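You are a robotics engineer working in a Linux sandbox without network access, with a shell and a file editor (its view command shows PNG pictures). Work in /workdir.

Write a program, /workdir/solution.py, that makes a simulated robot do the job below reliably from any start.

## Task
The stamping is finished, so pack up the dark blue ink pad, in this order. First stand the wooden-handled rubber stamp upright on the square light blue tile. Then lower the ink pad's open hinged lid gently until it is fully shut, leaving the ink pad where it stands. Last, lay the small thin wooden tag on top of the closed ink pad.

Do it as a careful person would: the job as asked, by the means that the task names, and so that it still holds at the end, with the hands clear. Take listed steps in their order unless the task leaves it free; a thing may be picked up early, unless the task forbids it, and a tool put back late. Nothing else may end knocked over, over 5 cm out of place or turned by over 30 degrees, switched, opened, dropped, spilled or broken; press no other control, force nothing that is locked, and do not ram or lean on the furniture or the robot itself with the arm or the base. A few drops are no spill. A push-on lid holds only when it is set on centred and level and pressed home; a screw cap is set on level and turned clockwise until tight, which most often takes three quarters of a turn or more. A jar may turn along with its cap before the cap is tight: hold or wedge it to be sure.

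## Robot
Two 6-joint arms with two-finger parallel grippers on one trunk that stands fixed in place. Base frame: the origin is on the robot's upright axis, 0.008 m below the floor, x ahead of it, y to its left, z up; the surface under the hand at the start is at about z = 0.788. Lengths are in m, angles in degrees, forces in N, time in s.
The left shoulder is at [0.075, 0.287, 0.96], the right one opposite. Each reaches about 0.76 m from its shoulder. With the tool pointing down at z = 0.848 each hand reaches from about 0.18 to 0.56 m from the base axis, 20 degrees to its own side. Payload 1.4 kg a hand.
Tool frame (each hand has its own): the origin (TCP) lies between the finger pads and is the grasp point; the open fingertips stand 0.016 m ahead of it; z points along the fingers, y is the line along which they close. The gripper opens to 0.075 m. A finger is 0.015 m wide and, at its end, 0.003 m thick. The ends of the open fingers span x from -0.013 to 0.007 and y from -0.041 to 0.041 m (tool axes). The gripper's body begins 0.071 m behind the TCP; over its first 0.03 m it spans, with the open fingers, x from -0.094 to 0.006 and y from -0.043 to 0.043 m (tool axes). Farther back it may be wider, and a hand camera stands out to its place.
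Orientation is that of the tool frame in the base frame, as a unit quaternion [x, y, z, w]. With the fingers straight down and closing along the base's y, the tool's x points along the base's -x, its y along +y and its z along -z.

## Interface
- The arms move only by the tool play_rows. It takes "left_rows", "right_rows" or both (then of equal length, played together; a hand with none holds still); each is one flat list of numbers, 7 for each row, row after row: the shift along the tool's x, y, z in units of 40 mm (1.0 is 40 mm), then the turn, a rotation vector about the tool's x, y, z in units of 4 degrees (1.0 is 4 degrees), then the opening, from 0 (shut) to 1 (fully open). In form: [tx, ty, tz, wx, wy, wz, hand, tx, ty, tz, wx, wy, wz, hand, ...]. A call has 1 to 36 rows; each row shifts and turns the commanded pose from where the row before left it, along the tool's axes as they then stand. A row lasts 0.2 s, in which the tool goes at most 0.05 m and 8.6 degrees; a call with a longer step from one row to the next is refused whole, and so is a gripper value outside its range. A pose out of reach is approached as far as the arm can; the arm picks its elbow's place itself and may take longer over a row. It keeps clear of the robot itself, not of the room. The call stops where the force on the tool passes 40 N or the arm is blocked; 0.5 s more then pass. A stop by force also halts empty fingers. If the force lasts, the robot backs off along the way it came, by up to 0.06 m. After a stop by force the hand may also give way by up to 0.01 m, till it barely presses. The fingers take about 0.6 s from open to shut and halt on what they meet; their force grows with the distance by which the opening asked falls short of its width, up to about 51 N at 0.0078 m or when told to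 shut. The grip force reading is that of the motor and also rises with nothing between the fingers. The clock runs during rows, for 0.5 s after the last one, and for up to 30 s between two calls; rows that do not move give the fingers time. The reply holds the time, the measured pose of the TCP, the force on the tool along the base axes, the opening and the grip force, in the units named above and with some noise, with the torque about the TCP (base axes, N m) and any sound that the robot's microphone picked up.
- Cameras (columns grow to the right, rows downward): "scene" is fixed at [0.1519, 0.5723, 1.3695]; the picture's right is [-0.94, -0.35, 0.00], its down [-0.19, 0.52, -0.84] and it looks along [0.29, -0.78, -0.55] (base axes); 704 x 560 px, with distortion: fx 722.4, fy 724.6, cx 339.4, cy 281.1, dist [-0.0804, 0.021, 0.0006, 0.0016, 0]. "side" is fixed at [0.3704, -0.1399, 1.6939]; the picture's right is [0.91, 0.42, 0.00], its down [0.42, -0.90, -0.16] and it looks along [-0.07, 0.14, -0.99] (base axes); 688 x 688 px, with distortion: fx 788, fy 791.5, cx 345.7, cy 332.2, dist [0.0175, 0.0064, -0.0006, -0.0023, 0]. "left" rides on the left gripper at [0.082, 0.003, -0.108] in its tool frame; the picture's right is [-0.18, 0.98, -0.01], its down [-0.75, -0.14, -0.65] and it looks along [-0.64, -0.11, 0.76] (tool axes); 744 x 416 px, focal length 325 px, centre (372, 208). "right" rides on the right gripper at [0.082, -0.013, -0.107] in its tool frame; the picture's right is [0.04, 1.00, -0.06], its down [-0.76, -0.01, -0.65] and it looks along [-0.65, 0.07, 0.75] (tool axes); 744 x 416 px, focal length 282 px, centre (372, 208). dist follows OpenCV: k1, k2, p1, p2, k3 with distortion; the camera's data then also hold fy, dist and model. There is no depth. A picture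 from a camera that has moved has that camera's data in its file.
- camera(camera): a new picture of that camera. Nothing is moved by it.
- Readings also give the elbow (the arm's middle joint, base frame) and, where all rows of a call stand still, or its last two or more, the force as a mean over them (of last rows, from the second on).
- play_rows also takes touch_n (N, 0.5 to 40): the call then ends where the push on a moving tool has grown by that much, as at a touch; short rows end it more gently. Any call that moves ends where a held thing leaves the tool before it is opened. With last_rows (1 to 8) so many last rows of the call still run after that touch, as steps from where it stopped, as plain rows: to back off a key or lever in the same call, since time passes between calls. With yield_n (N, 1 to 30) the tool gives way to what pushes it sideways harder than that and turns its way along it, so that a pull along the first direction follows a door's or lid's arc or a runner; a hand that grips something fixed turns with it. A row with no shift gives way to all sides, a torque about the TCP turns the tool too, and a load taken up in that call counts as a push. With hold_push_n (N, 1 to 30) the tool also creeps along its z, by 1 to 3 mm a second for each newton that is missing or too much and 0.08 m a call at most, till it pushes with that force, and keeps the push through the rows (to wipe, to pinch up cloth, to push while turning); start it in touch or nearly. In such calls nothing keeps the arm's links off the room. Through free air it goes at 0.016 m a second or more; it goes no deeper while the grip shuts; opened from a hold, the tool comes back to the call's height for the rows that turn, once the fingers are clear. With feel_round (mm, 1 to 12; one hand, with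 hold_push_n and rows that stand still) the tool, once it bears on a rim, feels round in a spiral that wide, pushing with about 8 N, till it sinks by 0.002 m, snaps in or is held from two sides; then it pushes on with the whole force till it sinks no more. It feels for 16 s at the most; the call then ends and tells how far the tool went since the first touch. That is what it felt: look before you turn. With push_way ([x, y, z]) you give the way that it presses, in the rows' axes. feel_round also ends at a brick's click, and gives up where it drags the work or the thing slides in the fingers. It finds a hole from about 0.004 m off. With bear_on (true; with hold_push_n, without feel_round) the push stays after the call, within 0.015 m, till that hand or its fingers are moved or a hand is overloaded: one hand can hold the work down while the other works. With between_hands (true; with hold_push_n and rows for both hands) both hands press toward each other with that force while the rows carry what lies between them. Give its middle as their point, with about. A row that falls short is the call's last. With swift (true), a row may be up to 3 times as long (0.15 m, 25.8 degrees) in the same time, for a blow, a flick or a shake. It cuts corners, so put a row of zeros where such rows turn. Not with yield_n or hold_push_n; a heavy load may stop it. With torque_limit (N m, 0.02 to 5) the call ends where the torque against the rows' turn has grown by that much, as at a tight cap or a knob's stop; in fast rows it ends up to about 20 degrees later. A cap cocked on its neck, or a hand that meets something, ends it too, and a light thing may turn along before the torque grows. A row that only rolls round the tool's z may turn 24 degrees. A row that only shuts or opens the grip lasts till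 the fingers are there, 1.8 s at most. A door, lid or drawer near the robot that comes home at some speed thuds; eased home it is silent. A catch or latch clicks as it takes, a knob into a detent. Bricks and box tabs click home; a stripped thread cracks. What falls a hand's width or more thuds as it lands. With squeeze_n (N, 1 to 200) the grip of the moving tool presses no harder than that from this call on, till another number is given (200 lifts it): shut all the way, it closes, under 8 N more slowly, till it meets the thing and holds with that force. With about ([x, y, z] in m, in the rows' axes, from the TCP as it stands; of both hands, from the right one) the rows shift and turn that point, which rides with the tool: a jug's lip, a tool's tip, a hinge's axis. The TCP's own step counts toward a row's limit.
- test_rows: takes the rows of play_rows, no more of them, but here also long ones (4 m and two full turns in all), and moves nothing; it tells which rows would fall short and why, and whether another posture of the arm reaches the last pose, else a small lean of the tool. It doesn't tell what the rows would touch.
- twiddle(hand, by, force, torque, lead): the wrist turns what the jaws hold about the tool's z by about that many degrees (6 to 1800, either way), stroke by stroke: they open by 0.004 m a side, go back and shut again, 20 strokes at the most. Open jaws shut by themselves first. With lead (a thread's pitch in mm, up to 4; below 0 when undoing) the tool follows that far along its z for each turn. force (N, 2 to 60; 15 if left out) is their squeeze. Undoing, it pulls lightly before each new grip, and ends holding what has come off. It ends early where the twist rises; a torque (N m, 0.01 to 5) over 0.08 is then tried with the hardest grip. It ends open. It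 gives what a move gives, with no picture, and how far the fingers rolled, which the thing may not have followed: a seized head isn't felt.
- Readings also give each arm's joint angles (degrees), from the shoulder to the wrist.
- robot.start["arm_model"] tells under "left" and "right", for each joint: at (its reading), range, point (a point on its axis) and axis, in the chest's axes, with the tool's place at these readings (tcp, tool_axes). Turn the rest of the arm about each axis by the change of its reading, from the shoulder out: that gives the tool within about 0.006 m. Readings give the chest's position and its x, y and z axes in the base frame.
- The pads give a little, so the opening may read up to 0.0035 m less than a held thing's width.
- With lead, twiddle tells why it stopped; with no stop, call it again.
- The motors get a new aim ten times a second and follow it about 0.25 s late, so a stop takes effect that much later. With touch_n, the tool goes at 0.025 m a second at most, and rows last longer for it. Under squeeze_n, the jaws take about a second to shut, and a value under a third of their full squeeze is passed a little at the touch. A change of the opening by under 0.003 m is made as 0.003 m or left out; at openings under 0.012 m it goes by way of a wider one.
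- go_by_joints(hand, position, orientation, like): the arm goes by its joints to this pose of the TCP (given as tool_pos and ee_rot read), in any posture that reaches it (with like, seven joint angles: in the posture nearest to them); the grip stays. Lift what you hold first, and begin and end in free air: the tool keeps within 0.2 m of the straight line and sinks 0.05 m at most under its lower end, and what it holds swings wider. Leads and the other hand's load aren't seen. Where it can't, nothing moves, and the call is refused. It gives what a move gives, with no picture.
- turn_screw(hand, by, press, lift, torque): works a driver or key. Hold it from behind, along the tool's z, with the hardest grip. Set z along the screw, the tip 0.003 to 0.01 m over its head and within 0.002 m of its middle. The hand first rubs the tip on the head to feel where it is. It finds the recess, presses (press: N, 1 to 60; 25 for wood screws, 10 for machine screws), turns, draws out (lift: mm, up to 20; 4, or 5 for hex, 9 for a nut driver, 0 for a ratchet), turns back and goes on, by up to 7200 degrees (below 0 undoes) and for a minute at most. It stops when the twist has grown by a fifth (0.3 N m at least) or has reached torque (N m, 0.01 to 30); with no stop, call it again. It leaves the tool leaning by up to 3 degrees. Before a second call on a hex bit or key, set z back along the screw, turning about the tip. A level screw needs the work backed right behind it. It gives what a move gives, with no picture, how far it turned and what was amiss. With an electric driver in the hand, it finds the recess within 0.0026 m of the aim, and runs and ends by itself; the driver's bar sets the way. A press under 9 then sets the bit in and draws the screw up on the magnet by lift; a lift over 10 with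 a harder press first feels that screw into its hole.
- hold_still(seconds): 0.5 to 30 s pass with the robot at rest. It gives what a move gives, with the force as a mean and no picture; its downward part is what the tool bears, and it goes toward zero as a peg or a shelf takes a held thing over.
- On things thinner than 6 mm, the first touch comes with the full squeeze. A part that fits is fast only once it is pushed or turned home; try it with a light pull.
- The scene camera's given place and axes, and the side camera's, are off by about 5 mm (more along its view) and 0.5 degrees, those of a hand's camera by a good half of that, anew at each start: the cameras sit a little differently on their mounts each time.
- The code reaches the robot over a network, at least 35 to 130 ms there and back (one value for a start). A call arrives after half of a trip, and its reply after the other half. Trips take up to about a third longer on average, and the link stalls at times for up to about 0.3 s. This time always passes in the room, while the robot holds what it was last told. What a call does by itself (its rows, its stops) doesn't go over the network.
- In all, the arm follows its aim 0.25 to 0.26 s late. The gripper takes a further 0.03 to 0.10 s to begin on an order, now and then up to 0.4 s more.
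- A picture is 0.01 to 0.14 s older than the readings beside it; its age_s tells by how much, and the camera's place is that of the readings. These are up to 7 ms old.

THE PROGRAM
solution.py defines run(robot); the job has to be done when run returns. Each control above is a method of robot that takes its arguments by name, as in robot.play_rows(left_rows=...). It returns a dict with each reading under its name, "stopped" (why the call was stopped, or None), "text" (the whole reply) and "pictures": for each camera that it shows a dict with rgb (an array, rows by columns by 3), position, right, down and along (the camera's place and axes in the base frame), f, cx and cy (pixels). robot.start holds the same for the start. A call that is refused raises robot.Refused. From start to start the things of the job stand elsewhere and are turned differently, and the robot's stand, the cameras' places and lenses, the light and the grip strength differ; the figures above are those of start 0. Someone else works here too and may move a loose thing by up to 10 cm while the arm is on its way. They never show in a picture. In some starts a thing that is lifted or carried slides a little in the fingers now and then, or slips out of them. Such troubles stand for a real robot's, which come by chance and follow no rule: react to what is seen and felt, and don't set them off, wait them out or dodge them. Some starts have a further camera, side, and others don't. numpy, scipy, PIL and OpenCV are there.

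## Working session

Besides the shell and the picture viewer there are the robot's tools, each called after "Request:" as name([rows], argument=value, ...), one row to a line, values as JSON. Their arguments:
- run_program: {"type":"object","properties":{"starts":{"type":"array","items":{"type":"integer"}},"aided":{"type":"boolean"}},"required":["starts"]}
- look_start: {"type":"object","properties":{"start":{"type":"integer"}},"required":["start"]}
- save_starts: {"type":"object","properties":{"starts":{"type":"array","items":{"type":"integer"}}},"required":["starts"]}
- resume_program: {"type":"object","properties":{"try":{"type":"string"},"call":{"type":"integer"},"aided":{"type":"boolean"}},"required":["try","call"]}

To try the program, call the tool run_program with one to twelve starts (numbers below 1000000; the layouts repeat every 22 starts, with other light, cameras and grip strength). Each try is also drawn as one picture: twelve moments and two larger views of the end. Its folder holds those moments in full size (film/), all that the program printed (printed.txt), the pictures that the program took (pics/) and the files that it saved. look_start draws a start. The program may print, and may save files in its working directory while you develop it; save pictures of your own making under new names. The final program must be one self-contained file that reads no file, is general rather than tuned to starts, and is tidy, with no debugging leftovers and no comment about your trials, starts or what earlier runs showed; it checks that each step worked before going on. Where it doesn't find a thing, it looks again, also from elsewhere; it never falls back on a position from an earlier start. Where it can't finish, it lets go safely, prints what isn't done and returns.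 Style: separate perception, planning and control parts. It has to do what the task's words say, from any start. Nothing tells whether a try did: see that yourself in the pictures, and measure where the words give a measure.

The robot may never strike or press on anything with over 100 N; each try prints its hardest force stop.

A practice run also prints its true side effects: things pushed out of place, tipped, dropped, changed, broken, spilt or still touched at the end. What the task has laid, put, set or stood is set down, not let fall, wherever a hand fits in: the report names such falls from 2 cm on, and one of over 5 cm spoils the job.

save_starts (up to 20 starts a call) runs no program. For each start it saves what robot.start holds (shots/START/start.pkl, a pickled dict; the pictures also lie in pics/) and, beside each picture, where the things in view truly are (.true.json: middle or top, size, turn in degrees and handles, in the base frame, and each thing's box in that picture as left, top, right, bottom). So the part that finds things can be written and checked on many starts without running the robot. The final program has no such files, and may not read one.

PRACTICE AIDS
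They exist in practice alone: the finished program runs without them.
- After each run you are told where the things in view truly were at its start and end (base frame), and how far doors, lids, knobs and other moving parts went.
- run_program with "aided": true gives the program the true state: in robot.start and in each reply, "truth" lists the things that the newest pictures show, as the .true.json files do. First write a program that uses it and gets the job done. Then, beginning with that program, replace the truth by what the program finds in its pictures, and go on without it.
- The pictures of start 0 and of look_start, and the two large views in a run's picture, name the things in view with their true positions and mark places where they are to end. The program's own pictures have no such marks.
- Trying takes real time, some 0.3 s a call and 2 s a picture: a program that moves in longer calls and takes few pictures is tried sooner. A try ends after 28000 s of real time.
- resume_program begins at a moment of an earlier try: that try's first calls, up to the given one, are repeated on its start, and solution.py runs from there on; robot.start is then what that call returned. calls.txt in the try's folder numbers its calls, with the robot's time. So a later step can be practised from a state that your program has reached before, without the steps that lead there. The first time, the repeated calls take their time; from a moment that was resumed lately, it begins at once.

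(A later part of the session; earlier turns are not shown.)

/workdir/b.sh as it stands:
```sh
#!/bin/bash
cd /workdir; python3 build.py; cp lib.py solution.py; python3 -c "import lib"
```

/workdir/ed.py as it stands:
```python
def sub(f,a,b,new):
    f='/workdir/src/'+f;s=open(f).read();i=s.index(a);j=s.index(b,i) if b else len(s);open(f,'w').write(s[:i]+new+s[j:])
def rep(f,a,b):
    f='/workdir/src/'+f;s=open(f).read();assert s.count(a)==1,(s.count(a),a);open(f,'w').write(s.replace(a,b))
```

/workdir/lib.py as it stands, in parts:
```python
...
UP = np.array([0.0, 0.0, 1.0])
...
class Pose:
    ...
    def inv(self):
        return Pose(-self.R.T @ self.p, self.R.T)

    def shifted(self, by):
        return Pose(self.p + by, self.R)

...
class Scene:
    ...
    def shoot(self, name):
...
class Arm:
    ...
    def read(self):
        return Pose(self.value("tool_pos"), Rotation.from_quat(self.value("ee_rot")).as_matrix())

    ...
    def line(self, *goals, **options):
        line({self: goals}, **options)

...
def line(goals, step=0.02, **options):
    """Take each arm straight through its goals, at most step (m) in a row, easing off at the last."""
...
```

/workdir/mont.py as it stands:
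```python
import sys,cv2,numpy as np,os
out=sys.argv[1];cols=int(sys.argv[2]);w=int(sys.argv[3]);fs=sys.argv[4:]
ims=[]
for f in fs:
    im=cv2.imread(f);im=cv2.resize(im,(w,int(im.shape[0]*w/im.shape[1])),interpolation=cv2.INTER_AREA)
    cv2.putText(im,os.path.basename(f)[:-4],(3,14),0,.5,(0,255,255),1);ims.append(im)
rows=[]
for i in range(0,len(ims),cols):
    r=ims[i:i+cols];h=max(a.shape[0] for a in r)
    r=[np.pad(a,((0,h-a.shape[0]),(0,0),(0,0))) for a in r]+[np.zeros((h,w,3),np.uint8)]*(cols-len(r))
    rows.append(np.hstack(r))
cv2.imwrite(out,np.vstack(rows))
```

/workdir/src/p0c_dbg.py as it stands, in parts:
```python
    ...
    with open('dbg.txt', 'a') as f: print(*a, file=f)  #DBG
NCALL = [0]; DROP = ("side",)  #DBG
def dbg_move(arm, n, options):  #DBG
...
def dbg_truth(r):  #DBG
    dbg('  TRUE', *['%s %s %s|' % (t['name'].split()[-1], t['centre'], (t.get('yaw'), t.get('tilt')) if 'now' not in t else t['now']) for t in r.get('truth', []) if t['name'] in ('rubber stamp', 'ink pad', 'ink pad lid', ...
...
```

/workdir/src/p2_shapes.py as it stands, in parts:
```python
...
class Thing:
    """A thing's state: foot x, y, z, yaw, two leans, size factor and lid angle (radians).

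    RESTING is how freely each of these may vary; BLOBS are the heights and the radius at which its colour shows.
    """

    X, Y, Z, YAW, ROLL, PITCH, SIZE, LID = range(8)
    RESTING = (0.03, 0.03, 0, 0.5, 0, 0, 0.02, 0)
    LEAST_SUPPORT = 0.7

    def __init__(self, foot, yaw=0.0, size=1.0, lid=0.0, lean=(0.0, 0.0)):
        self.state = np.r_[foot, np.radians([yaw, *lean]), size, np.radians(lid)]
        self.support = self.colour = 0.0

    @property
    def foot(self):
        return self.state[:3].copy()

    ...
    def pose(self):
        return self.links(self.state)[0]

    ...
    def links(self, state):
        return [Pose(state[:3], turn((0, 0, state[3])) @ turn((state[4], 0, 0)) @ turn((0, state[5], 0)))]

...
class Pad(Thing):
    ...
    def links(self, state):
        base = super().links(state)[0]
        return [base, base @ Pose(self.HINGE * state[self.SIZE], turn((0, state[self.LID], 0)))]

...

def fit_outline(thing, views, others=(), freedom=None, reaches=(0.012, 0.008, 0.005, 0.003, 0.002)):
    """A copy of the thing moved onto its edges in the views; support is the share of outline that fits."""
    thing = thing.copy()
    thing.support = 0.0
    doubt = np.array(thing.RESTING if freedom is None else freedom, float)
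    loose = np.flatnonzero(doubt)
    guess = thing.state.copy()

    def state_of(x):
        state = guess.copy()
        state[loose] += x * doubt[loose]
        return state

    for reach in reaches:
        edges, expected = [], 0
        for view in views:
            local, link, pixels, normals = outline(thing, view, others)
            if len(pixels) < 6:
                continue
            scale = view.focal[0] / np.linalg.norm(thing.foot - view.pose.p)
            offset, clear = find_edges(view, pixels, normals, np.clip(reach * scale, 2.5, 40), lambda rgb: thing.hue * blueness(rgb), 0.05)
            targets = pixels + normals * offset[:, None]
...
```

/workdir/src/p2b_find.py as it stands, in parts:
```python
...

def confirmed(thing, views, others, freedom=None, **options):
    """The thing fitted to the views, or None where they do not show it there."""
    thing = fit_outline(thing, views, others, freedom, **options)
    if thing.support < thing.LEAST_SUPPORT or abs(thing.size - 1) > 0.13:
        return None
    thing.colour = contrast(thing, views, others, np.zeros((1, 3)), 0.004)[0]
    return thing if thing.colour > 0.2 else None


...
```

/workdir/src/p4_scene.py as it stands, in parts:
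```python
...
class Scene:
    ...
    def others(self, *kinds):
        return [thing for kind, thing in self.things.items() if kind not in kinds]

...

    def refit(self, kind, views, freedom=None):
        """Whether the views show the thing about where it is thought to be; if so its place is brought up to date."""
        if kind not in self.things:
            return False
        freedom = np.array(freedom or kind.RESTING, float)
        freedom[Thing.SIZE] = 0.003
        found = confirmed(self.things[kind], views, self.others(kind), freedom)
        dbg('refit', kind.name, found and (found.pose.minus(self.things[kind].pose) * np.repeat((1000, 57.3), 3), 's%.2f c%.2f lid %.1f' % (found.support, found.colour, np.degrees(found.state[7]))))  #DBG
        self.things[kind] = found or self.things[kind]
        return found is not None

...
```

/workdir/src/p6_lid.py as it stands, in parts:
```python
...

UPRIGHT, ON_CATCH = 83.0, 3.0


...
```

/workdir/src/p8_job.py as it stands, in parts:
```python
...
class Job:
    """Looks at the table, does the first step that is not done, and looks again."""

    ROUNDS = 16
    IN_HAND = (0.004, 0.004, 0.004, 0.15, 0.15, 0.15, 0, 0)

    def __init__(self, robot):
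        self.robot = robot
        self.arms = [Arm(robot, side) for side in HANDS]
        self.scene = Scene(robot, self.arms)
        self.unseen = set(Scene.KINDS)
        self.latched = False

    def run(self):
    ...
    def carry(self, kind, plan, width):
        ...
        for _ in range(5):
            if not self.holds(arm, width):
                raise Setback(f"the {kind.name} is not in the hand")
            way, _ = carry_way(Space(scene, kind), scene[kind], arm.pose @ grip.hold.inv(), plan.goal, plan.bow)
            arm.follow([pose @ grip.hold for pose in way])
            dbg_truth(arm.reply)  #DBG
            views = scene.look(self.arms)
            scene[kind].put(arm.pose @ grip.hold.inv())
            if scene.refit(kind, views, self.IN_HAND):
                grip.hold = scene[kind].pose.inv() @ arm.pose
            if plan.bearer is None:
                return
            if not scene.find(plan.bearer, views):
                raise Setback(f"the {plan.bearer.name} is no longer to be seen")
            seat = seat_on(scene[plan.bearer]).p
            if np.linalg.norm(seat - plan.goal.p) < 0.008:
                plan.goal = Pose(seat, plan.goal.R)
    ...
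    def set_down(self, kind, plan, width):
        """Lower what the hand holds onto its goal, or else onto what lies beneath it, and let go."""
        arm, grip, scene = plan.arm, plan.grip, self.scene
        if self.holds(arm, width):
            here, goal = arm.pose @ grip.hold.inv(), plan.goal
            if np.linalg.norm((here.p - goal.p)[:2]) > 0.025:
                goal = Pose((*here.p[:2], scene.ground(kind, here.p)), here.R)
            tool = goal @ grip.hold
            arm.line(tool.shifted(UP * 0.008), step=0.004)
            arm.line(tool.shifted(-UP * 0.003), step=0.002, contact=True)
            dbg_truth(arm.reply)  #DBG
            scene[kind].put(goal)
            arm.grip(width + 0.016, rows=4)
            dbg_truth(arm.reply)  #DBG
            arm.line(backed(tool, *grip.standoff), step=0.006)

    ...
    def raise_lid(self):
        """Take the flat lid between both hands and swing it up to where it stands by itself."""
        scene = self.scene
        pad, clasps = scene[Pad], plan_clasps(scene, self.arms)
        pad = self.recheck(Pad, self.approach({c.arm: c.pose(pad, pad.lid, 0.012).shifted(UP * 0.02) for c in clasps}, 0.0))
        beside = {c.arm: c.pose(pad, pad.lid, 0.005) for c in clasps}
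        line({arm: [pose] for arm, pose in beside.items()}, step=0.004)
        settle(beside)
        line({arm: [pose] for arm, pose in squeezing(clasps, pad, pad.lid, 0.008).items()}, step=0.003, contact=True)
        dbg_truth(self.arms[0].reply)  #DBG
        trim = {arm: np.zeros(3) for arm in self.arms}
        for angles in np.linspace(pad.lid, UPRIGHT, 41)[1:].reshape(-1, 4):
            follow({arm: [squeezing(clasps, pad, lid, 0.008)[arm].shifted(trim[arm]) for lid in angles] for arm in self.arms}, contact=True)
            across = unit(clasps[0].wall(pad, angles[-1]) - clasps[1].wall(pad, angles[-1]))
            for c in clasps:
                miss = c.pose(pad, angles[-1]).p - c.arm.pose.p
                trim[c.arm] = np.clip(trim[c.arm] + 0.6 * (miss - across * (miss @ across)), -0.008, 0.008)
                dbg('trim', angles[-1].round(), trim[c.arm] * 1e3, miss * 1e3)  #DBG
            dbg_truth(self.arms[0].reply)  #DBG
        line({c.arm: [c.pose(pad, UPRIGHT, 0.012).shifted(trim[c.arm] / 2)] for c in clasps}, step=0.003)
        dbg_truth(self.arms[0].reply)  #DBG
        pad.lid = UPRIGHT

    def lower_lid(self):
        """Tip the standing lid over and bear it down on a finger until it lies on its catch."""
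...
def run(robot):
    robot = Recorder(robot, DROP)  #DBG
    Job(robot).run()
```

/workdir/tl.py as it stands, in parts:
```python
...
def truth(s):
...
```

View /workdir/v/a.png

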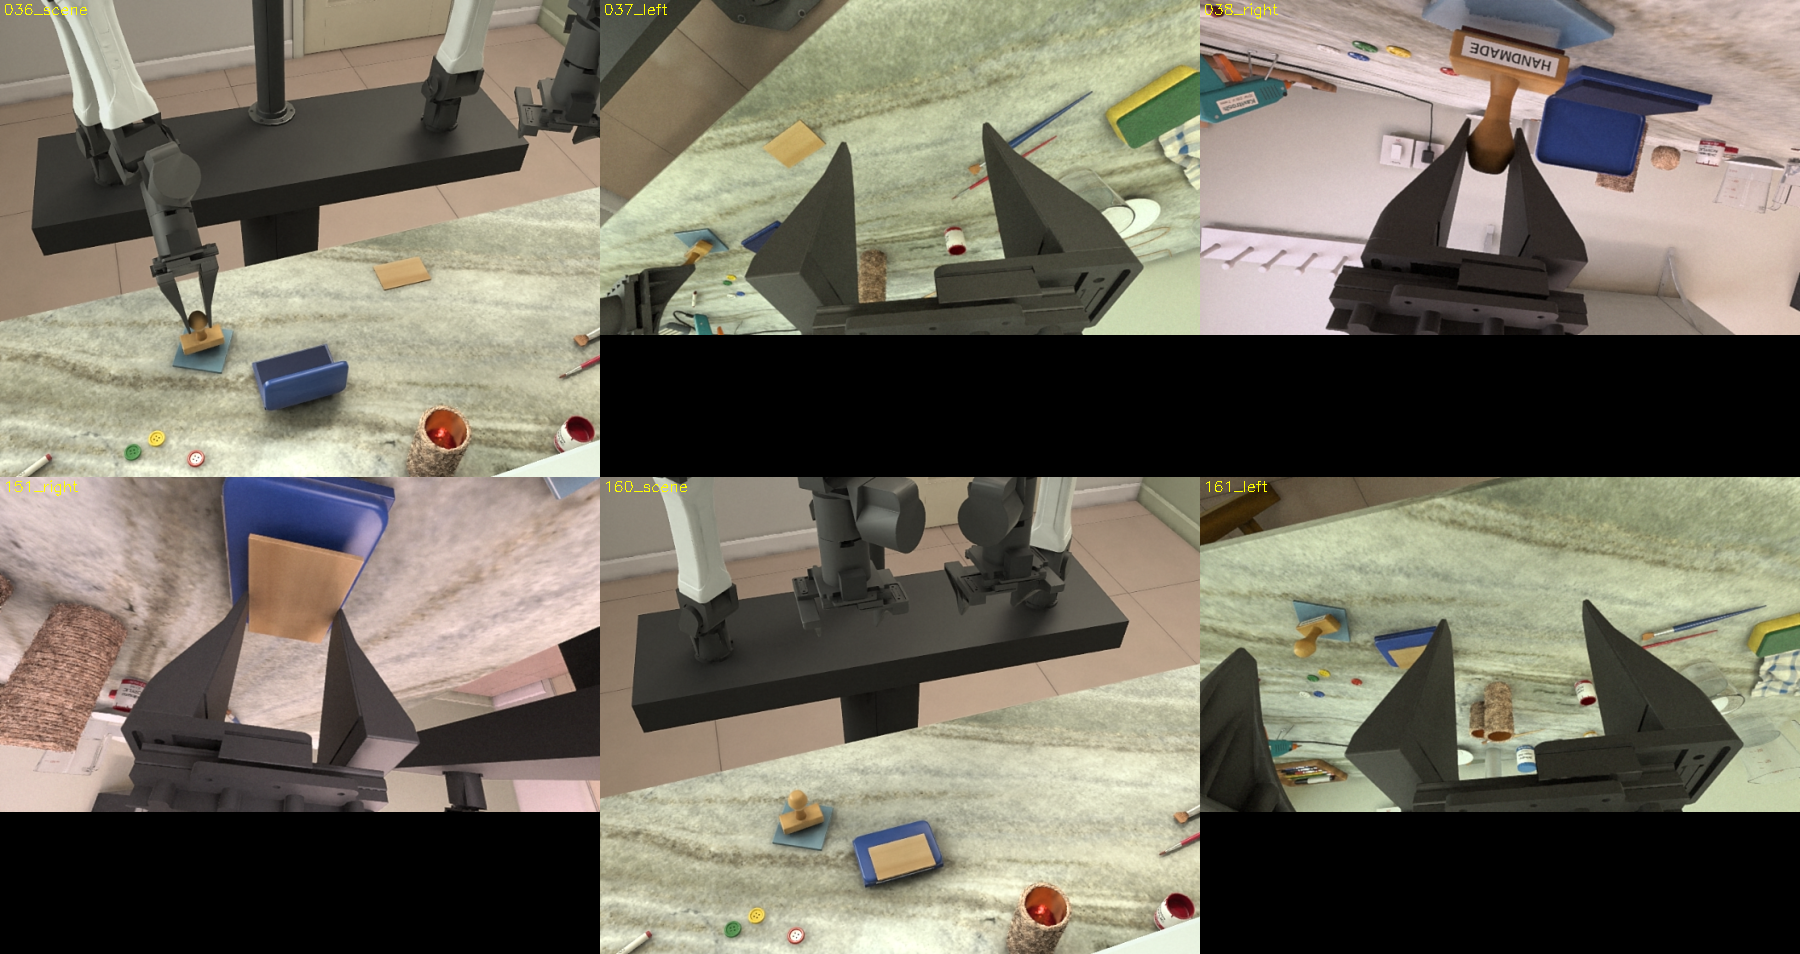

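```bash
cd /workdir && grep -A1 -E "#(29|30|34|37|119|126|127|134) " runs/014_start9/dbg.txt | sed 's/  */ /g; s/gap.*//' | grep -v '^--' | paste - - ; python3 - <<'E'
from ed import *
rep('p2_shapes.py','freedom=None, reaches=(0.012, 0.008, 0.005, 0.003, 0.002)):','freedom=None, pivot=None):')
rep('p2_shapes.py','''support is the share of outline that fits."""''','''support is the share of outline that fits.

    A held thing turns about the pivot, where the fingers have it.
    """''')
rep('p2_shapes.py','''        state[loose] += x * doubt[loose]
''','''        state[loose] += x * doubt[loose]
        if pivot is not None:
            state[:3] += pivot - guess[:3] - thing.links(state)[0].R @ (thing.links(guess)[0].inv() @ pivot)
''')
rep('p2_shapes.py','for reach in reaches:','for reach in (0.012, 0.008, 0.005, 0.003, 0.002):')
rep('p2b_find.py','freedom=None, **options):','freedom=None, pivot=None):')
rep('p2b_find.py','freedom, **options)','freedom, pivot)')
rep('p4_scene.py','def refit(self, kind, views, freedom=None):','def refit(self, kind, views, held_at=None):')
rep('p4_scene.py','np.array(freedom or kind.RESTING, float)','np.array(kind.RESTING if held_at is None else kind.HELD, float)')
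rep('p4_scene.py','self.others(kind), freedom)','self.others(kind), freedom, held_at)')
rep('p2_shapes.py','    LEAST_SUPPORT = 0.7\n','    HELD = (0.001, 0.001, 0.002, 0.05, 0.05, 0.05, 0, 0)\n    LEAST_SUPPORT = 0.7\n')
rep('p2_shapes.py','RESTING is how freely','RESTING and HELD are how freely')
rep('p8_job.py','    IN_HAND = (0.004, 0.004, 0.004, 0.15, 0.15, 0.15, 0, 0)\n','')
rep('p8_job.py','self.IN_HAND','held_at=arm.pose.p')
rep('p8_job.py','arm.line(tool.shifted(-UP * 0.003), step=0.002, contact=True)','arm.line(tool.shifted(-UP * 0.0015), step=0.002, contact=True)')
rep('p8_job.py','''    Job(robot).run()
''','''    Job(robot).run()
    for _ in range(WAIT): dbg_truth(robot.hold_still(seconds=10))  #DBG
''')
rep('p0c_dbg.py','NCALL = [0];','NCALL = [0]; WAIT = 4;')
E
./b.sh
```

```text
 t 43.1 #29 r 16 [456. -90. 866.4] lag [-0. -0.1 -0.4 -0.5 -0.1 0.1] F [-0.6 -1.1 -0.8] 	 miss [-2.9 -2.1 -3.2 -0.5 0.6 -0. ] [ 0. 0. 0.4 0.3 0.1 -0.1] [ 1. -1. 1. 1. 1. 1.]
 t 46.1 #30 r 12 [ 399.1 -205.8 857.4] lag [-0.3 0.1 -0.2 -0.4 -0.4 -0.3] F [-3.3 -1.3 0.6] 	 miss [-1.3 0.2 -0.1 -0.1 0.1 -0.3] [ 0.3 -0.2 0.1 0.2 0.4 0.3] [-1. -1. 1. -1. -1. -1.]
 t 50.9 #34 r 9 [ 405.5 -206.2 857.6] lag [-0. -0.1 -0.4 -0.1 -0. 0.1] F [ 0.7 0.4 -0.9] 	 miss [-1.8 -0.8 -2. -0.2 0.3 0. ] [-0. 0.1 0.3 -0.1 0. -0.1] [-1. 1. -1. 1. -1. -1.]
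 t 57.6 #37 r 13 [ 372.3 -208. 893.7] lag [-0.3 0.2 -0.1 -0.3 -0.1 -0.3] F [-0.5 -0.7 1. ] 	 miss [-0.3 1.3 1.2 0.2 -0.2 -0. ] [ 0.3 -0.3 -0. 0.1 0.1 0.3] [ 1. -1. -1. 1. 1. 1.]
 t 201.1 #119 r 8 [396.7 100.3 822.5] lag [-0. -0. 0.2 -0. -0.1 0.1] F [1.8 2.4 0.6] 	 miss [ 1. 0.2 2.5 0.2 -0.3 0.1] [-0.1 -0.3 0.1 -0.1 -0. -0.2] [ 1. 1. 1. -1. 1. 1.]
 t 210.6 #126 r 8 [395.9 98.7 813.3] lag [ 0.2 -0.5 -0.2 0.2 0.2 0. ] F [ 1.7 1.8 -0.8] 	 miss [ 0.2 -2.5 -4.1 -0.1 0.5 -0.2] [-0.3 0.2 0.5 -0.3 -0.3 -0.1] [-1. -1. -1. 1. -1. -1.]
 t 214.8 #127 r 18 [479. -86. 831.3] lag [-0.2 -0.5 0. -0.2 0. 0. ] F [6.4 3.2 0.3] 	 miss [-2.2 0.4 -2.2 -0. 0.5 0.2] [ 0.1 0.2 0.2 0.1 -0.2 -0.1] [-1. 1. -1. 1. -1. -1.]
 t 225.9 #134 r 13 [481. -92.6 875. ] lag [-0.1 -0.6 0.2 -0.1 -0.1 0.2] F [6.6 2.5 0.1] 	 miss [-0.6 -0.1 -2.6 -0.1 0.3 0.2] [ 0. 0.3 0. 0. -0. -0.2] [-1. -1. -1. 1. -1. -1.]
```

Request:
run_program(starts=[7,13,21,19], aided=true)

```text
start 7: the program ran to its end; ended at 491 s after 278 calls; force stops 0; side effects: none; picture: runs/015_start7/film.png
truly, at the start (base frame, m): rubber stamp middle [0.719, 0.041, 0.835], turned -90.0 degrees; drip tile middle [0.594, -0.044, 0.79], turned 172.0 degrees; ink pad lid middle [0.766, 0.041, 0.79], turned to 180.0 degrees (shut 0.0, open 180.0); wooden tag middle [0.522, 0.252, 0.789], turned -17.0 degrees; ink pad middle [0.693, 0.041, 0.794], turned -90.0 degrees
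truly, at the end (base frame, m): rubber stamp middle [0.592, -0.046, 0.828], turned -83.0 degrees; drip tile middle [0.594, -0.044, 0.79], turned 172.0 degrees; ink pad lid middle [0.766, 0.04, 0.79], turned to 180.0 degrees (shut 0.0, open 180.0); wooden tag middle [0.522, 0.252, 0.789], turned -17.0 degrees; ink pad middle [0.693, 0.042, 0.794], turned -92.0 degrees
truly, parts that move: ink pad lid turns from 0 (shut) to 180 (open) degrees: 180 at the start, 180 to 180 on the way, 180 at the end; glue gun trigger turns from 0 (shut) to 24 (open) degrees: -0 at the start, -0 to -0 on the way, -0 at the end; loaded hot glue stick slides from 0 (shut) to 46 (open) mm: 0 at the start, 0 to 0 on the way, 0 at the end
Setback: the ink pad is no longer where it was
Setback: the ink pad is no longer where it was
Setback: the ink pad is no longer where it was
Setback: the ink pad is no longer where it was
Setback: the ink pad is no longer where it was
Setback: the ink pad is no longer where it was
Setback: the ink pad is no longer where it was
Setback: the ink pad is no longer where it was
Setback: the ink pad is no longer where it was
Setback: the ink pad is no longer where it was
Setback: the ink pad is no longer where it was
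Setback: the ink pad is no longer where it was
Setback: the ink pad is no longer where it was
Setback: the ink pad is no longer where it was
Not done: shut the ink pad.
Not done: lay the tag on the ink pad.

start 13: the program ran to its end; ended at 300 s after 156 calls; force stops 0; side effects: none; picture: runs/015_start13/film.png
truly, at the start (base frame, m): rubber stamp middle [0.474, -0.079, 0.83], turned -95.0 degrees; drip tile middle [0.345, -0.048, 0.784], turned -139.0 degrees; ink pad lid middle [0.521, -0.084, 0.784], turned to 180.0 degrees (shut 0.0, open 180.0); wooden tag middle [0.331, 0.079, 0.783], turned 128.0 degrees; ink pad middle [0.448, -0.077, 0.788], turned -95.0 degrees; button middle [0.435, -0.271, 0.783], turned -9.0 degrees; button middle [0.439, -0.327, 0.783], turned 136.0 degrees; button middle [0.5, -0.258, 0.783], turned 41.0 degrees; button middle [0.453, -0.377, 0.783], turned -1.0 degrees; button middle [0.548, -0.324, 0.783], turned -104.0 degrees; tall jute-wrapped can middle [0.632, 0.093, 0.838], turned -63.0 degrees; crayon middle [0.451, -0.474, 0.785], turned -60.0 degrees; wide blue brush middle [0.535, 0.357, 0.787], turned -88.0 degrees; short jute-wrapped can middle [0.667, 0.004, 0.815], turned -56.0 degrees
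truly, at the end (base frame, m): rubber stamp middle [0.344, -0.047, 0.822], turned -95.0 degrees; drip tile middle [0.345, -0.048, 0.784], turned -139.0 degrees; ink pad lid middle [0.444, -0.077, 0.795], turned to -0.0 degrees (shut 0.0, open 180.0); wooden tag middle [0.444, -0.076, 0.799], turned 101.0 degrees; ink pad middle [0.444, -0.077, 0.788], turned -94.0 degrees; button middle [0.435, -0.271, 0.783], turned -9.0 degrees; button middle [0.5, -0.258, 0.783], turned 41.0 degrees; button middle [0.439, -0.327, 0.783], turned 136.0 degrees; button middle [0.453, -0.377, 0.783], turned -1.0 degrees; tall jute-wrapped can middle [0.632, 0.093, 0.838], turned -63.0 degrees; wide blue brush middle [0.535, 0.357, 0.787], turned -88.0 degrees; button middle [0.548, -0.324, 0.783], turned -104.0 degrees
truly, parts that move: ink pad lid turns from 0 (shut) to 180 (open) degrees: 180 at the start, -0 to 180 on the way, -0 at the end; glue gun trigger turns from 0 (shut) to 24 (open) degrees: -0 at the start, -0 to -0 on the way, -0 at the end; loaded hot glue stick slides from 0 (shut) to 46 (open) mm: 0 at the start, 0 to 0 on the way, 0 at the end
The stamp stands on the tile, the ink pad is shut and the tag lies on it.

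start 21: the program ran to its end; ended at 443 s after 275 calls; force stops 0; side effects: ink pad was pushed out of place; picture: runs/015_start21/film.png
truly, at the start (base frame, m): rubber stamp middle [0.498, -0.098, 0.826], turned -95.0 degrees; drip tile middle [0.397, -0.217, 0.78], turned 15.0 degrees; ink pad lid middle [0.544, -0.102, 0.78], turned to 180.0 degrees (shut 0.0, open 180.0); wooden tag middle [0.509, 0.045, 0.779], turned 7.0 degrees; ink pad middle [0.471, -0.096, 0.784], turned -95.0 degrees; button middle [0.493, -0.359, 0.779], turned -63.0 degrees; tall jute-wrapped can middle [0.586, 0.028, 0.834], turned -75.0 degrees; crayon middle [0.446, -0.447, 0.781], turned -58.0 degrees; button middle [0.557, -0.347, 0.779], turned -34.0 degrees; button middle [0.591, -0.302, 0.779], turned -119.0 degrees; button middle [0.535, -0.4, 0.779], turned 53.0 degrees; short jute-wrapped can middle [0.654, -0.038, 0.813], turned -90.0 degrees; button middle [0.563, -0.41, 0.779], turned -14.0 degrees; hot glue gun middle [0.571, -0.463, 0.83], turned 141.0 degrees
truly, at the end (base frame, m): rubber stamp middle [0.395, -0.219, 0.818], turned -89.0 degrees; drip tile middle [0.397, -0.217, 0.78], turned 15.0 degrees; ink pad lid middle [0.538, -0.118, 0.78], turned to 180.0 degrees (shut 0.0, open 180.0); wooden tag middle [0.509, 0.045, 0.779], turned 7.0 degrees; ink pad middle [0.473, -0.15, 0.784], turned -64.0 degrees; tall jute-wrapped can middle [0.586, 0.028, 0.834], turned -75.0 degrees; button middle [0.493, -0.359, 0.779], turned -63.0 degrees; wide blue brush middle [0.529, 0.375, 0.784], turned -125.0 degrees
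truly, parts that move: ink pad lid turns from 0 (shut) to 180 (open) degrees: 180 at the start, 167.7 to 180 on the way, 180 at the end; glue gun trigger turns from 0 (shut) to 24 (open) degrees: -0 at the start, -0 to -0 on the way, -0 at the end; loaded hot glue stick slides from 0 (shut) to 46 (open) mm: 0 at the start, 0 to 0 on the way, 0 at the end
Setback: the hands cannot reach the lid's sides
Setback: the hands cannot reach the lid's sides
Setback: the hands cannot reach the lid's sides
Setback: the hands cannot reach the lid's sides
Setback: the hands cannot reach the lid's sides
Setback: the hands cannot reach the lid's sides
Setback: the hands cannot reach the lid's sides
Setback: the hands cannot reach the lid's sides
Setback: the hands cannot reach the lid's sides
Not done: shut the ink pad.
Not done: lay the tag on the ink pad.

start 19: the program ran to its end; ended at 338 s after 172 calls; force stops 0; side effects: none; picture: runs/015_start19/film.png
truly, at the start (base frame, m): rubber stamp middle [0.732, -0.079, 0.833], turned -97.0 degrees; drip tile middle [0.541, 0.008, 0.788], turned -10.0 degrees; ink pad lid middle [0.751, -0.081, 0.829], turned to 95.4 degrees (shut 0.0, open 180.0); wooden tag middle [0.714, 0.06, 0.786], turned -33.0 degrees; ink pad middle [0.706, -0.076, 0.792], turned -97.0 degrees
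truly, at the end (base frame, m): rubber stamp middle [0.539, 0.008, 0.825], turned -101.0 degrees; drip tile middle [0.541, 0.008, 0.788], turned -10.0 degrees; ink pad lid middle [0.709, -0.076, 0.798], turned to 0.0 degrees (shut 0.0, open 180.0); wooden tag middle [0.73, -0.082, 0.802], turned 36.0 degrees; ink pad middle [0.709, -0.076, 0.792], turned -97.0 degrees
truly, parts that move: ink pad lid turns from 0 (shut) to 180 (open) degrees: 95.4 at the start, -0 to 95.7 on the way, 0 at the end; loaded hot glue stick slides from 0 (shut) to 46 (open) mm: 0 at the start, 0 to 0 on the way, 0 at the end
Setback: the stamp is no longer where it was
The stamp stands on the tile, the ink pad is shut and the tag lies on it.
```

```bash
cd /workdir; for s in 7 13 21 19; do python3 s2.py start$s 0 | tr '\n' ' ' | sed 's/==== survey//g' | cut -c1-2000; echo; done
```

```text
015_start7    ==== stand_stamp transfer stamp 0.31 (left [0.  0.  55.3] tilt 65 hd -21->-15 [590.8 -42.  796.3] 0 room 28 92)    ==== shut_lid clasps [[inf inf 4.4 2.6 0.3] [inf inf inf inf 8.0]] [(0.022 [76.8 -38.1 -51.5] [-59.7 -71.5 -36.2] 8) (-0.015 [72.1 46.3 -51.5] [-69.2 46.6 -55.1] 7)]   refit tag None  ==== shut_lid press 1.06 (left [74.  -30.1 -60.2] [37.6 92.6 0. ] 0) refit ink pad None SETBACK the ink pad is no longer where it was   refit tag None search tag None refit tag None  ==== shut_lid press 1.06 (left [74.  -30.1 -60.2] [37.7 92.6 0. ] 0) refit ink pad None SETBACK the ink pad is no longer where it was    ==== shut_lid press 1.06 (left [74.  -30.1 -60.2] [37.7 92.6 0. ] 0) refit ink pad None SETBACK the ink pad is no longer where it was    ==== shut_lid press 1.06 (left [74.  -30.1 -60.2] [37.7 92.6 0. ] 0) refit ink pad None SETBACK the ink pad is no longer where it was    ====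 shut_lid press 1.06 (left [74.  -30.1 -60.2] [37.7 92.6 0. ] 0) refit ink pad None SETBACK the ink pad is no longer where it was    ==== shut_lid press 1.06 (left [74.  -30.1 -60.2] [37.7 92.6 0. ] 0) refit ink pad None SETBACK the ink pad is no longer where it was    ==== shut_lid press 1.06 (left [74.  -30.1 -60.2] [37.7 92.6 0. ] 0) refit ink pad None SETBACK the ink pad is no longer where it was    ==== shut_lid press 1.06 (left [74.  -30.1 -60.2] [37.7 92.6 0. ] 0) refit ink pad None SETBACK the ink pad is no longer where it was    ==== shut_lid press 1.06 (left [74.  -30.1 -60.2] [37.7 92.6 0. ] 0) refit ink pad None SETBACK the ink pad is no longer where it was    ==== shut_lid press 1.06 (left [74.  -30.1 -60.2] [37.7 92.6 0. ] 0) refit ink pad None SETBACK the ink pad is no longer where it was    ==== shut_lid press 1.06 (left [74.  -30.1 -60.2] [37.7 92.6 0. ] 0) refit ink pad None SETBACK the ink pad is no longer where it was    ==== shut_lid press 1.06 (left [74.  -30.1 -60.2] [37.7 92.6 0. ] 0) refit ink pad None SETBACK the ink pad is no longer where it was 

015_start13    ==== stand_stamp transfer stamp 0.00 (left [0.  0.  55.2] tilt 35 hd -43->-41 [343.2 -47.8 789.9] 0 room 63 93)    ==== shut_lid clasps [[0.1 0.0 0.0 0.0 0.0] [0.0 0.0 0.0 0.0 0.0]] [(0.052 [56.8 -59.  -57.4] [-82.1 -45.4 -34.6] 93) (0.052 [58.4 49.6 -64.3] [-79.4 51.4 -32.4] 89)]    ==== shut_lid fork 3.66 (left 44 62 90 0 -0.028)    ==== shut_lid press 0.10 (right [7.5 4.4 -99.6] [-50.5 86.3 0. ] 0) <#112  0.0 heard: click>    ==== lay_tag transfer tag 0.17 (right [4.1 0.  17. ] tilt 10 hd -232->-259 [441.3 -76.9 799.9] 0.04 room 55 58)   

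015_start21    ==== stand_stamp transfer stamp 0.01 (right [0.  0.  55.3] tilt 35 hd 25->29 [396.9 -215.9 783.4] 0 room 111 59)    ==== shut_lid clasps [[9.7 7.8 6.2 4.7 0.7] [0.6 0.6 0.6 0.7 0.9]] [(-0.015 [66.2 -48.3 -57.4] [-74.9 -40.2 -52.7] 91) (0.032 [45.6 34.8 -81.9] [-82.6 51.  -24.2] 110)]   refit ink pad None  ==== shut_lid clasps [[8.7 6.8 5.3 3.7 0.3] [0.6 0.8 0.8 0.8 0.8]] [(-0.015 [65.9 -48.6 -57.4] [-75.2 -39.7 -52.7] 93) (0.032 [45.9 34.4 -81.9] [-82.1 51.7 -24.2] 110)]   refit ink pad None  ==== shut_lid clasps [[7.7 5.8 4.3 3.0 0.1] [0.6 0.9 1.5 1.6 2.0]] [(-0.015 [65.4 -49.3 -57.4] [-73.9 -57.8 -34.6] 81) (0.032 [46.4 33.8 -81.9] [-81.3 52.9 -24.2] 111)]   refit ink pad None  ==== shut_lid clasps [[6.1 4.5 2.4 0.8 0.0] [1.0 1.1 1.8 4.0 3.0]] [(0.022 [72.3 -38.6 -57.4] [-64.  -68.6 -34.6] 73) (0.052 [39.9 41.2 -81.9] [-91.6 15.5 -36.9] 76)]   refit ink pad None  ==== shut_lid clasps [[6.0 4.2 2.3 0.8 0.0] [1.1 1.1 1.9 3.7 2.8]] [(0.022 [72.  -39.  -57.4] [-64.5 -68.1 -34.6] 72) (0.052 [40.3 40.8 -81.9] [-91.5 16.3 -36.9] 77)]   refit ink pad None  ==== shut_lid clasps [[4.7 2.6 0.9 0.2 0.1] [1.9 3.3 6.1 6.6 2.9]] [(0.022 [71.4 -40.2 -57.4] [-65.6 -67.1 -34.6] 73) (0.052 [48.1 48.3 -73.1] [-87.5 20.8 -43.8] 96)]   refit ink pad None  ==== shut_lid clasps [[3.6 1.4 0.6 0.4 0.4] [inf inf inf inf inf]] [] SETBACK the hands cannot reach the lids sides    ==== shut_lid clasps [[3.6 1.4 0.6 0.4 0.4] [inf inf inf inf inf]] [] SETBACK the hands cannot reach the lids sides    ==== shut_lid clasps [[3.6 1.4 0.6 0.4 0.4] [inf inf inf inf inf]] [] SETBACK the hands cannot reach the lids sides    ==== shut_lid clasps [[3.6 1.4 0.6 0.4 0.4] [inf inf inf inf inf]] [] SETBACK the hands cannot reach the lids sides    ==== shut_lid clasps [[3.6 1.4 0.6 0.4 0.4] [inf inf inf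 inf inf]] [] SETBACK the hands cannot reach the lids sides    ==== shut_lid clasps [[3.6 1.4 0.6 0.4 0.4] [inf inf inf inf inf]] [] SETBACK the hands cannot reach the lids sides    ==== shut_lid c

015_start19    ==== stand_stamp transfer stamp 0.47 (right [-3.  0.  55.5] tilt 66 hd -6->-10 [539.3 6.3 790.5] 0 room 16 62) NOREG NOREG refit stamp None SETBACK the stamp is no longer where it was   NOREG  ==== stand_stamp transfer stamp 0.58 (right [-3.  -0.  55.5] tilt 66 hd -6->-10 [535.9 7.1 790.5] 0 room 13 62) NOREG    ==== shut_lid fork 1.91 (right 52 62 -90 30 -0.028)    ==== shut_lid press 0.99 (right [66.7 23.5 -70.7] [-33.2 94.3 0. ] 0) <#95  0.0 heard: click>    ==== lay_tag transfer tag inf None transfer tag 3.31 (left [8.  -0.  15.5] tilt 51 hd -33->40 [575.  125.  785.1] 0 room 3 61)   NOREG  ==== lay_tag transfer tag 3.08 (right [8.  -0.  15.5] tilt 51 hd 38->24 [698.7 -76.2 800.8] 0 room 32 20) transfer tag 1.41 (right [6.2 -0.2 17. ] tilt 50 hd 24->24 [706.9 -77.8 800.8] 0 room 20 8)   
```

```bash
cd /workdir && for s in 13 21 7; do python3 s2.py start$s 1 shut | sed -n 2p | sed 's/clasps.*refit/refit/' | cut -c1-1500; done; for s in 13 19; do python3 s2.py start$s 1 | tail -2 | grep -o '{[^}]*}' | tail -8 | tr '\n' ' '; echo; done
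```

```text
==== shut_lid refit ink pad ([0.4 -0.1 0.  0.  0.  0.3] s0.94 c0.87 lid 180.1) {stamp [.344 -0.047 .822] (-95.0 0) tile [.345 -0.048 .784] (-139.0 0) lid 180.0 tag [.331 .079 .783] (128.0 0) pad [.449 -0.076 .788] (-95.0 0)} trim 170.0 [-1.8 0.2 0.9] [-2.8 2.4 1.5] trim 170.0 [-0.2 0. 1.5] [-0.6 -2.1 2.6] {lid 173.7 pad [.45 -0.077 .788] (-95.0 0)} trim 161.0 [-2.8 0.2 1.1] [-1.5 2.6 0.3] trim 161.0 [-0.9 0.1 2.5] [-1.3 -2.2 1.6] {lid 162.3 pad [.449 -0.078 .788] (-94.0 0)} trim 151.0 [-3.4 0.3 1. ] [-0.9 1.8 -0.2] trim 151.0 [-0.4 0. 3.7] [0.6 -2.5 2. ] {lid 152.9 pad [.448 -0.077 .788] (-95.0 0)} trim 141.0 [-4.3 0.4 0.1] [-1.3 1.9 -1.4] trim 141.0 [-0.8 0.1 3.4] [-0.9 -2.1 -0.4] {lid 141.9 pad [.449 -0.078 .788] (-94.0 0)} trim 132.0 [-4.2 0.4 -0. ] [0.3 1.9 -0.2] trim 132.0 [-0.9 0.1 3.7] [-0.3 -2.8 0.4] {lid 132.9 pad [.447 -0.077 .788] (-95.0 0)} trim 122.0 [-4.7 0.4 -0.3] [-0.6 2.6 -0.4] trim 122.0 [-1.2 0.1 4.1] [-0.7 -1.9 0.6] {lid 123.9 pad [.447 -0.078 .788] (-95.0 0)} trim 112.0 [-4.4 0.4 -0.4] [0.7 2.5 -0.3] trim 112.0 [-1.8 0.2 3.7] [-1.2 -2.5 -0.5] {lid 113.0 pad [.448 -0.078 .788] (-94.0 0)} trim 102.0 [-3.9 0.3 -0.3] [1. 2. 0.2] trim 102.0 [-2. 0.2 3.7] [-0.6 -2.4 -0.1] {lid 104.8 pad [.446 -0.077 .788] (-94.0 0)} trim 93.0 [-3.9 0.3 0.2] [0.2 1.4 0.9] trim 93.0 [-2.2 0.2 3.7] [-0.4 -2.2 0. ] {lid 96.4 pad [.445 -0.077 .788] (-95.0 0)} trim 83.0 [-3.9 0.3 0.4] [0.2 1.9 0.3] trim 83.0 [-2. 0.2 3.2] [0. -1.6 -0.7] {lid 87.6 pad [.444 -0.077 .788] (-95.0 0)} {li
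==== shut_lid refit ink pad ([-0.1 -0.3 0.  0.  0.  0.1] s0.90 c0.83 lid 180.0) {stamp [.395 -0.219 .818] (-89.0 0) tile [.397 -0.217 .78] (15.0 0) lid 180.0 tag [.509 .045 .779] (7.0 0) pad [.473 -0.097 .784] (-92.0 0)} trim 170.0 [-1.3 -0.4 0.1] [-3.4 2.9 0. ] trim 170.0 [1.1 0.4 1.3] [3.3 -3.5 2.4] {pad [.473 -0.098 .784] (-91.0 0)} trim 161.0 [-1. -0.3 -0. ] [-1.4 6. -0.8] trim 161.0 [0.8 0.4 1.6] [1.5 -6.1 1.1] {lid 180.0 pad [.473 -0.102 .784] (-90.0 0)} trim 151.0 [-0.8 -0.3 -0.3] [-1.7 6.5 -1.4] trim 151.0 [0.7 0.3 1.5] [1.9 -6.7 0.8] {pad [.473 -0.103 .784] (-90.0 0)} trim 141.0 [-0.8 -0.2 0.2] [-1.6 5.7 -0.2] trim 141.0 [0.4 0.2 1.3] [1.7 -7.9 1. ] {lid 180.0} trim 132.0 [-0.3 -0. 0.5] [-0.8 6.6 -0.9] trim 132.0 [0.1 0.1 1.4] [1.6 -8. 1.9] trim 122.0 [0.1 0.2 0.9] [-0.8 6.7 -0.9] trim 122.0 [0.2 -0.1 0.6] [2. -7.9 0.7] trim 112.0 [0.5 0.4 1.3] [-0.6 6.5 -1.2] trim 112.0 [-1.2 -0.7 -0.6] [-1. -8.1 0.2] trim 102.0 [0.3 0.4 1.6] [-1.2 5.8 -1.2] trim 102.0 [-1.3 -0.7 -0.8] [1.1 -9.2 2.5] trim 93.0 [-0.3 0.1 0.7] [-1.7 6.1 -3.7] trim 93.0 [-1. -0.7 -0.6] [1.4 -8.7 3.1] trim 83.0 [-0.6 -0.2 -0.2] [-0.8 6.7 -3.8] trim 83.0 [-1.6 -1. -1.5] [-0.6 -9.1 1.5] {pad [.473 -0.104 .784] (-90.0 0)} 
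==== shut_lid refit ink pad ([0.1 -0.5 0.  0.  0.  0.2] s0.95 c0.85 lid 179.9) {stamp [.592 -0.046 .828] (-83.0 0) tile [.594 -0.044 .79] (172.0 0) lid 180.0 tag [.522 .252 .789] (-17.0 0) pad [.693 .041 .794] (-91.0 0)} trim 170.0 [-0.4 0.1 0.1] [-0.1 2.1 0.3] trim 170.0 [-1.7 0.6 -0.1] [-4.2 -3.3 -0.3] {lid 180.0 pad [.694 .041 .794] (-91.0 0)} trim 161.0 [0.8 -0.4 2.3] [3.2 2.6 3.9] trim 161.0 [-3.3 1.1 -0.3] [-4. -3.2 -0.6] {lid 180.0 pad [.693 .041 .794] (-91.0 0)} trim 151.0 [0.2 -0.3 2.7] [0.6 5.4 1.1] trim 151.0 [-3.4 1.1 -0. ] [-1.7 -4.4 -0.1] {lid 180.0 pad [.693 .042 .794] (-92.0 0)} trim 141.0 [0.1 -0.2 2.7] [1.6 5.5 0.8] trim 141.0 [-3.4 1.1 0.3] [-1.2 -4.3 -0. ] trim 131.0 [0.3 -0.3 2.8] [1.7 5. 1.1] trim 131.0 [-3.4 1. 0.7] [-1.2 -4.3 -0. ] trim 122.0 [0.7 -0.4 2.8] [2.3 5.7 1.1] trim 122.0 [-3.3 1.1 0.2] [-1. -4.2 -1.6] trim 112.0 [0.4 -0.3 2.5] [1.1 6.5 0.8] trim 112.0 [-3.2 0.9 0.8] [-0.8 -4.1 0.1] {lid 180.0} trim 102.0 [-0.1 -0.2 2.6] [0.4 6. 1.5] trim 102.0 [-3.1 0.9 0.8] [-0.7 -4.1 -0.9] trim 93.0 [-0.2 -0. 2. ] [0.9 6.4 0.5] trim 93.0 [-3. 0.8 1.3] [-0.5 -4. -0.1] trim 83.0 [0.3 -0.3 2.9] [1.6 5.3 2.8] trim 83.0 [-3.1 0.8 1.1] [-0.8 -4.1 -1.3] 
{tag [.444 -0.075 .809] (101.0 0)} {tag [.444 -0.076 .799] (101.0 0)} 
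{tag [.71 -0.076 .818] (24.0 1)} {lid .0 tag [.711 -0.077 .803] (24.0 0) pad [.71 -0.076 .792] (-97.0 0)} {tag [.715 -0.078 .802] (25.0 0)} {lid -0.0 tag [.723 -0.08 .802] (30.0 0) pad [.709 -0.076 .792] (-97.0 0)} {lid .0 tag [.726 -0.081 .802] (33.0 0)} {lid -0.0 tag [.728 -0.082 .802] (35.0 0)} {tag [.729 -0.082 .802] (35.0 0)} {lid .0 tag [.73 -0.082 .802] (36.0 0)} 
```

```bash
cd /workdir && python3 s2.py start13 1 | grep -o 'lid -\?0\?\.0[} ]' | tr '\n' ' ' | tail -c 150; python3 - <<'E'
from tl import *
for s in(7,29,17,39,14,36):
    T,o=truth(s);print(s,T.get('ink pad',{}).get('centre'),T.get('ink pad',{}).get('yaw'),T.get('ink pad lid',{}).get('now'),T.get('wooden tag',{}).get('centre'))
from ed import *
s=open('src/p8_job.py').read().replace('lid, 0.008)','lid, PRELOAD)');open('src/p8_job.py','w').write(s)
rep('p6_lid.py','UPRIGHT, ON_CATCH = 83.0, 3.0\n','UPRIGHT, ON_CATCH = 80.0, 3.0\nPRELOAD = 0.016\n')
rep('p8_job.py','''        trim = {arm''','''        [scene.shoot(n) for n in ('scene', 'left', 'right')]  #DBG
        trim = {arm''')
rep('p8_job.py','''        pad.lid = UPRIGHT
''','''        pad.lid = UPRIGHT
        if STOP: raise Stop  #DBG
''')
rep('p8_job.py','''    Job(robot).run()
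''','''    if STOP:  #DBG
        try: return Job(robot).run()  #DBG
        except Stop: return  #DBG
    Job(robot).run()
''')
rep('p0c_dbg.py','NCALL = [0]; WAIT = 4;','class Stop(Exception): pass  #DBG\nNCALL = [0]; STOP = 1; WAIT = 0;')
E
./b.sh; for s in 7 21; do grep -B12 -m1 '==== shut' runs/015_start$s/dbg.txt | grep -o '#[0-9]*' | tail -1; done
```

```text
lid -0.0} 7 [0.693, 0.041, 0.794] -90.0 180.0 [0.522, 0.252, 0.789]
29 [0.693, 0.041, 0.794] -90.0 180.0 [0.522, 0.252, 0.789]
17 [0.656, -0.051, 0.79] -91.0 180.0 [0.489, 0.053, 0.785]
39 [0.656, -0.051, 0.79] -91.0 180.0 [0.489, 0.053, 0.785]
14 [0.485, -0.04, 0.779] -83.0 180.0 [0.392, 0.224, 0.774]
36 [0.485, -0.04, 0.779] -83.0 180.0 [0.392, 0.224, 0.774]
#40
#42
```

Request:
resume_program(try="015_start7", call=40, aided=true)

```text
start 7: the program crashed; ended at 62 s after 0 calls; force stops 0; side effects: none; picture: runs/016_start7/film.png
truly, at the start (base frame, m): rubber stamp middle [0.719, 0.041, 0.835], turned -90.0 degrees; drip tile middle [0.594, -0.044, 0.79], turned 172.0 degrees; ink pad lid middle [0.766, 0.041, 0.79], turned to 180.0 degrees (shut 0.0, open 180.0); wooden tag middle [0.522, 0.252, 0.789], turned -17.0 degrees; ink pad middle [0.693, 0.041, 0.794], turned -90.0 degrees
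truly, at the end (base frame, m): rubber stamp middle [0.592, -0.046, 0.828], turned -83.0 degrees; drip tile middle [0.594, -0.044, 0.79], turned 172.0 degrees; ink pad lid middle [0.766, 0.041, 0.79], turned to 180.0 degrees (shut 0.0, open 180.0); wooden tag middle [0.522, 0.252, 0.789], turned -17.0 degrees; ink pad middle [0.693, 0.041, 0.794], turned -90.0 degrees
truly, parts that move: ink pad lid turns from 0 (shut) to 180 (open) degrees: 180 at the start, 180 to 180 on the way, 180 at the end; glue gun trigger turns from 0 (shut) to 24 (open) degrees: -0 at the start, -0 to -0 on the way, -0 at the end
Traceback (most recent call last):
  File "solution.py", line 1895, in run
    try: return Job(robot).run()  #DBG
                ~~~^^^^^^^
  File "solution.py", line 1625, in __init__
    self.scene = Scene(robot, self.arms)
                 ~~~~~^^^^^^^^^^^^^^^^^^
  File "solution.py", line 1000, in __init__
    self.mounts = {arm.side: arm.read.inv() @ View(arm.side, pictures[arm.side]).given for arm in arms}
                                                             ~~~~~~~~^^^^^^^^^^
KeyError: 'left'
```

Request:
resume_program(try="015_start21", call=42, aided=true)

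```text
start 21: the program crashed; ended at 66 s after 0 calls; force stops 0; side effects: none; picture: runs/017_start21/film.png
truly, at the start (base frame, m): rubber stamp middle [0.498, -0.098, 0.826], turned -95.0 degrees; drip tile middle [0.397, -0.217, 0.78], turned 15.0 degrees; ink pad lid middle [0.544, -0.102, 0.78], turned to 180.0 degrees (shut 0.0, open 180.0); wooden tag middle [0.509, 0.045, 0.779], turned 7.0 degrees; ink pad middle [0.471, -0.096, 0.784], turned -95.0 degrees; button middle [0.493, -0.359, 0.779], turned -63.0 degrees; tall jute-wrapped can middle [0.586, 0.028, 0.834], turned -75.0 degrees; crayon middle [0.446, -0.447, 0.781], turned -58.0 degrees; button middle [0.557, -0.347, 0.779], turned -34.0 degrees; button middle [0.591, -0.302, 0.779], turned -119.0 degrees; button middle [0.535, -0.4, 0.779], turned 53.0 degrees; short jute-wrapped can middle [0.654, -0.038, 0.813], turned -90.0 degrees; button middle [0.563, -0.41, 0.779], turned -14.0 degrees; hot glue gun middle [0.571, -0.463, 0.83], turned 141.0 degrees
truly, at the end (base frame, m): rubber stamp middle [0.395, -0.219, 0.818], turned -89.0 degrees; drip tile middle [0.397, -0.217, 0.78], turned 15.0 degrees; ink pad lid middle [0.544, -0.102, 0.78], turned to 180.0 degrees (shut 0.0, open 180.0); wooden tag middle [0.509, 0.045, 0.779], turned 7.0 degrees; ink pad middle [0.471, -0.096, 0.784], turned -95.0 degrees; tall jute-wrapped can middle [0.586, 0.028, 0.834], turned -75.0 degrees; button middle [0.493, -0.359, 0.779], turned -63.0 degrees; wide blue brush middle [0.529, 0.375, 0.784], turned -125.0 degrees; short jute-wrapped can middle [0.654, -0.038, 0.813], turned -90.0 degrees
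truly, parts that move: ink pad lid turns from 0 (shut) to 180 (open) degrees: 180 at the start, 180 to 180 on the way, 180 at the end; glue gun trigger turns from 0 (shut) to 24 (open) degrees: -0 at the start, -0 to -0 on the way, -0 at the end; loaded hot glue stick slides from 0 (shut) to 46 (open) mm: 0 at the start, 0 to 0 on the way, 0 at the end
Traceback (most recent call last):
  File "solution.py", line 1895, in run
    try: return Job(robot).run()  #DBG
                ~~~^^^^^^^
  File "solution.py", line 1625, in __init__
    self.scene = Scene(robot, self.arms)
                 ~~~~~^^^^^^^^^^^^^^^^^^
  File "solution.py", line 1000, in __init__
    self.mounts = {arm.side: arm.read.inv() @ View(arm.side, pictures[arm.side]).given for arm in arms}
                                                             ~~~~~~~~^^^^^^^^^^
KeyError: 'left'
```

```bash
cd /workdir && for s in 7 21; do python3 s2.py "start$s*" 1 shut | sed -n 2p | sed 's/trim [0-9.]* \[[^]]*\]//g'| cut -c1-1100; done; python3 mont.py v/a.png 3 640 $(for s in 7 21; do ls $(ls -d runs/*start$s* | tail -1)/pics/*.png | tail -3; done)
```

```text
Traceback (most recent call last):
  File "/workdir/s2.py", line 5, in <module>
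    for l in open(d+'/dbg.txt'):
             ~~~~^^^^^^^^^^^^^^
FileNotFoundError: [Errno 2] No such file or directory: '/workdir/runs/016_start7/dbg.txt'
Traceback (most recent call last):
  File "/workdir/s2.py", line 5, in <module>
    for l in open(d+'/dbg.txt'):
             ~~~~^^^^^^^^^^^^^^
FileNotFoundError: [Errno 2] No such file or directory: '/workdir/runs/017_start21/dbg.txt'
ls: cannot access 'runs/016_start7/pics/*.png': No such file or directory
ls: cannot access 'runs/017_start21/pics/*.png': No such file or directory
Traceback (most recent call last):
  File "/workdir/mont.py", line 12, in <module>
    cv2.imwrite(out,np.vstack(rows))
                    ~~~~~~~~~^^^^^^
ValueError: need at least one array to concatenate
```

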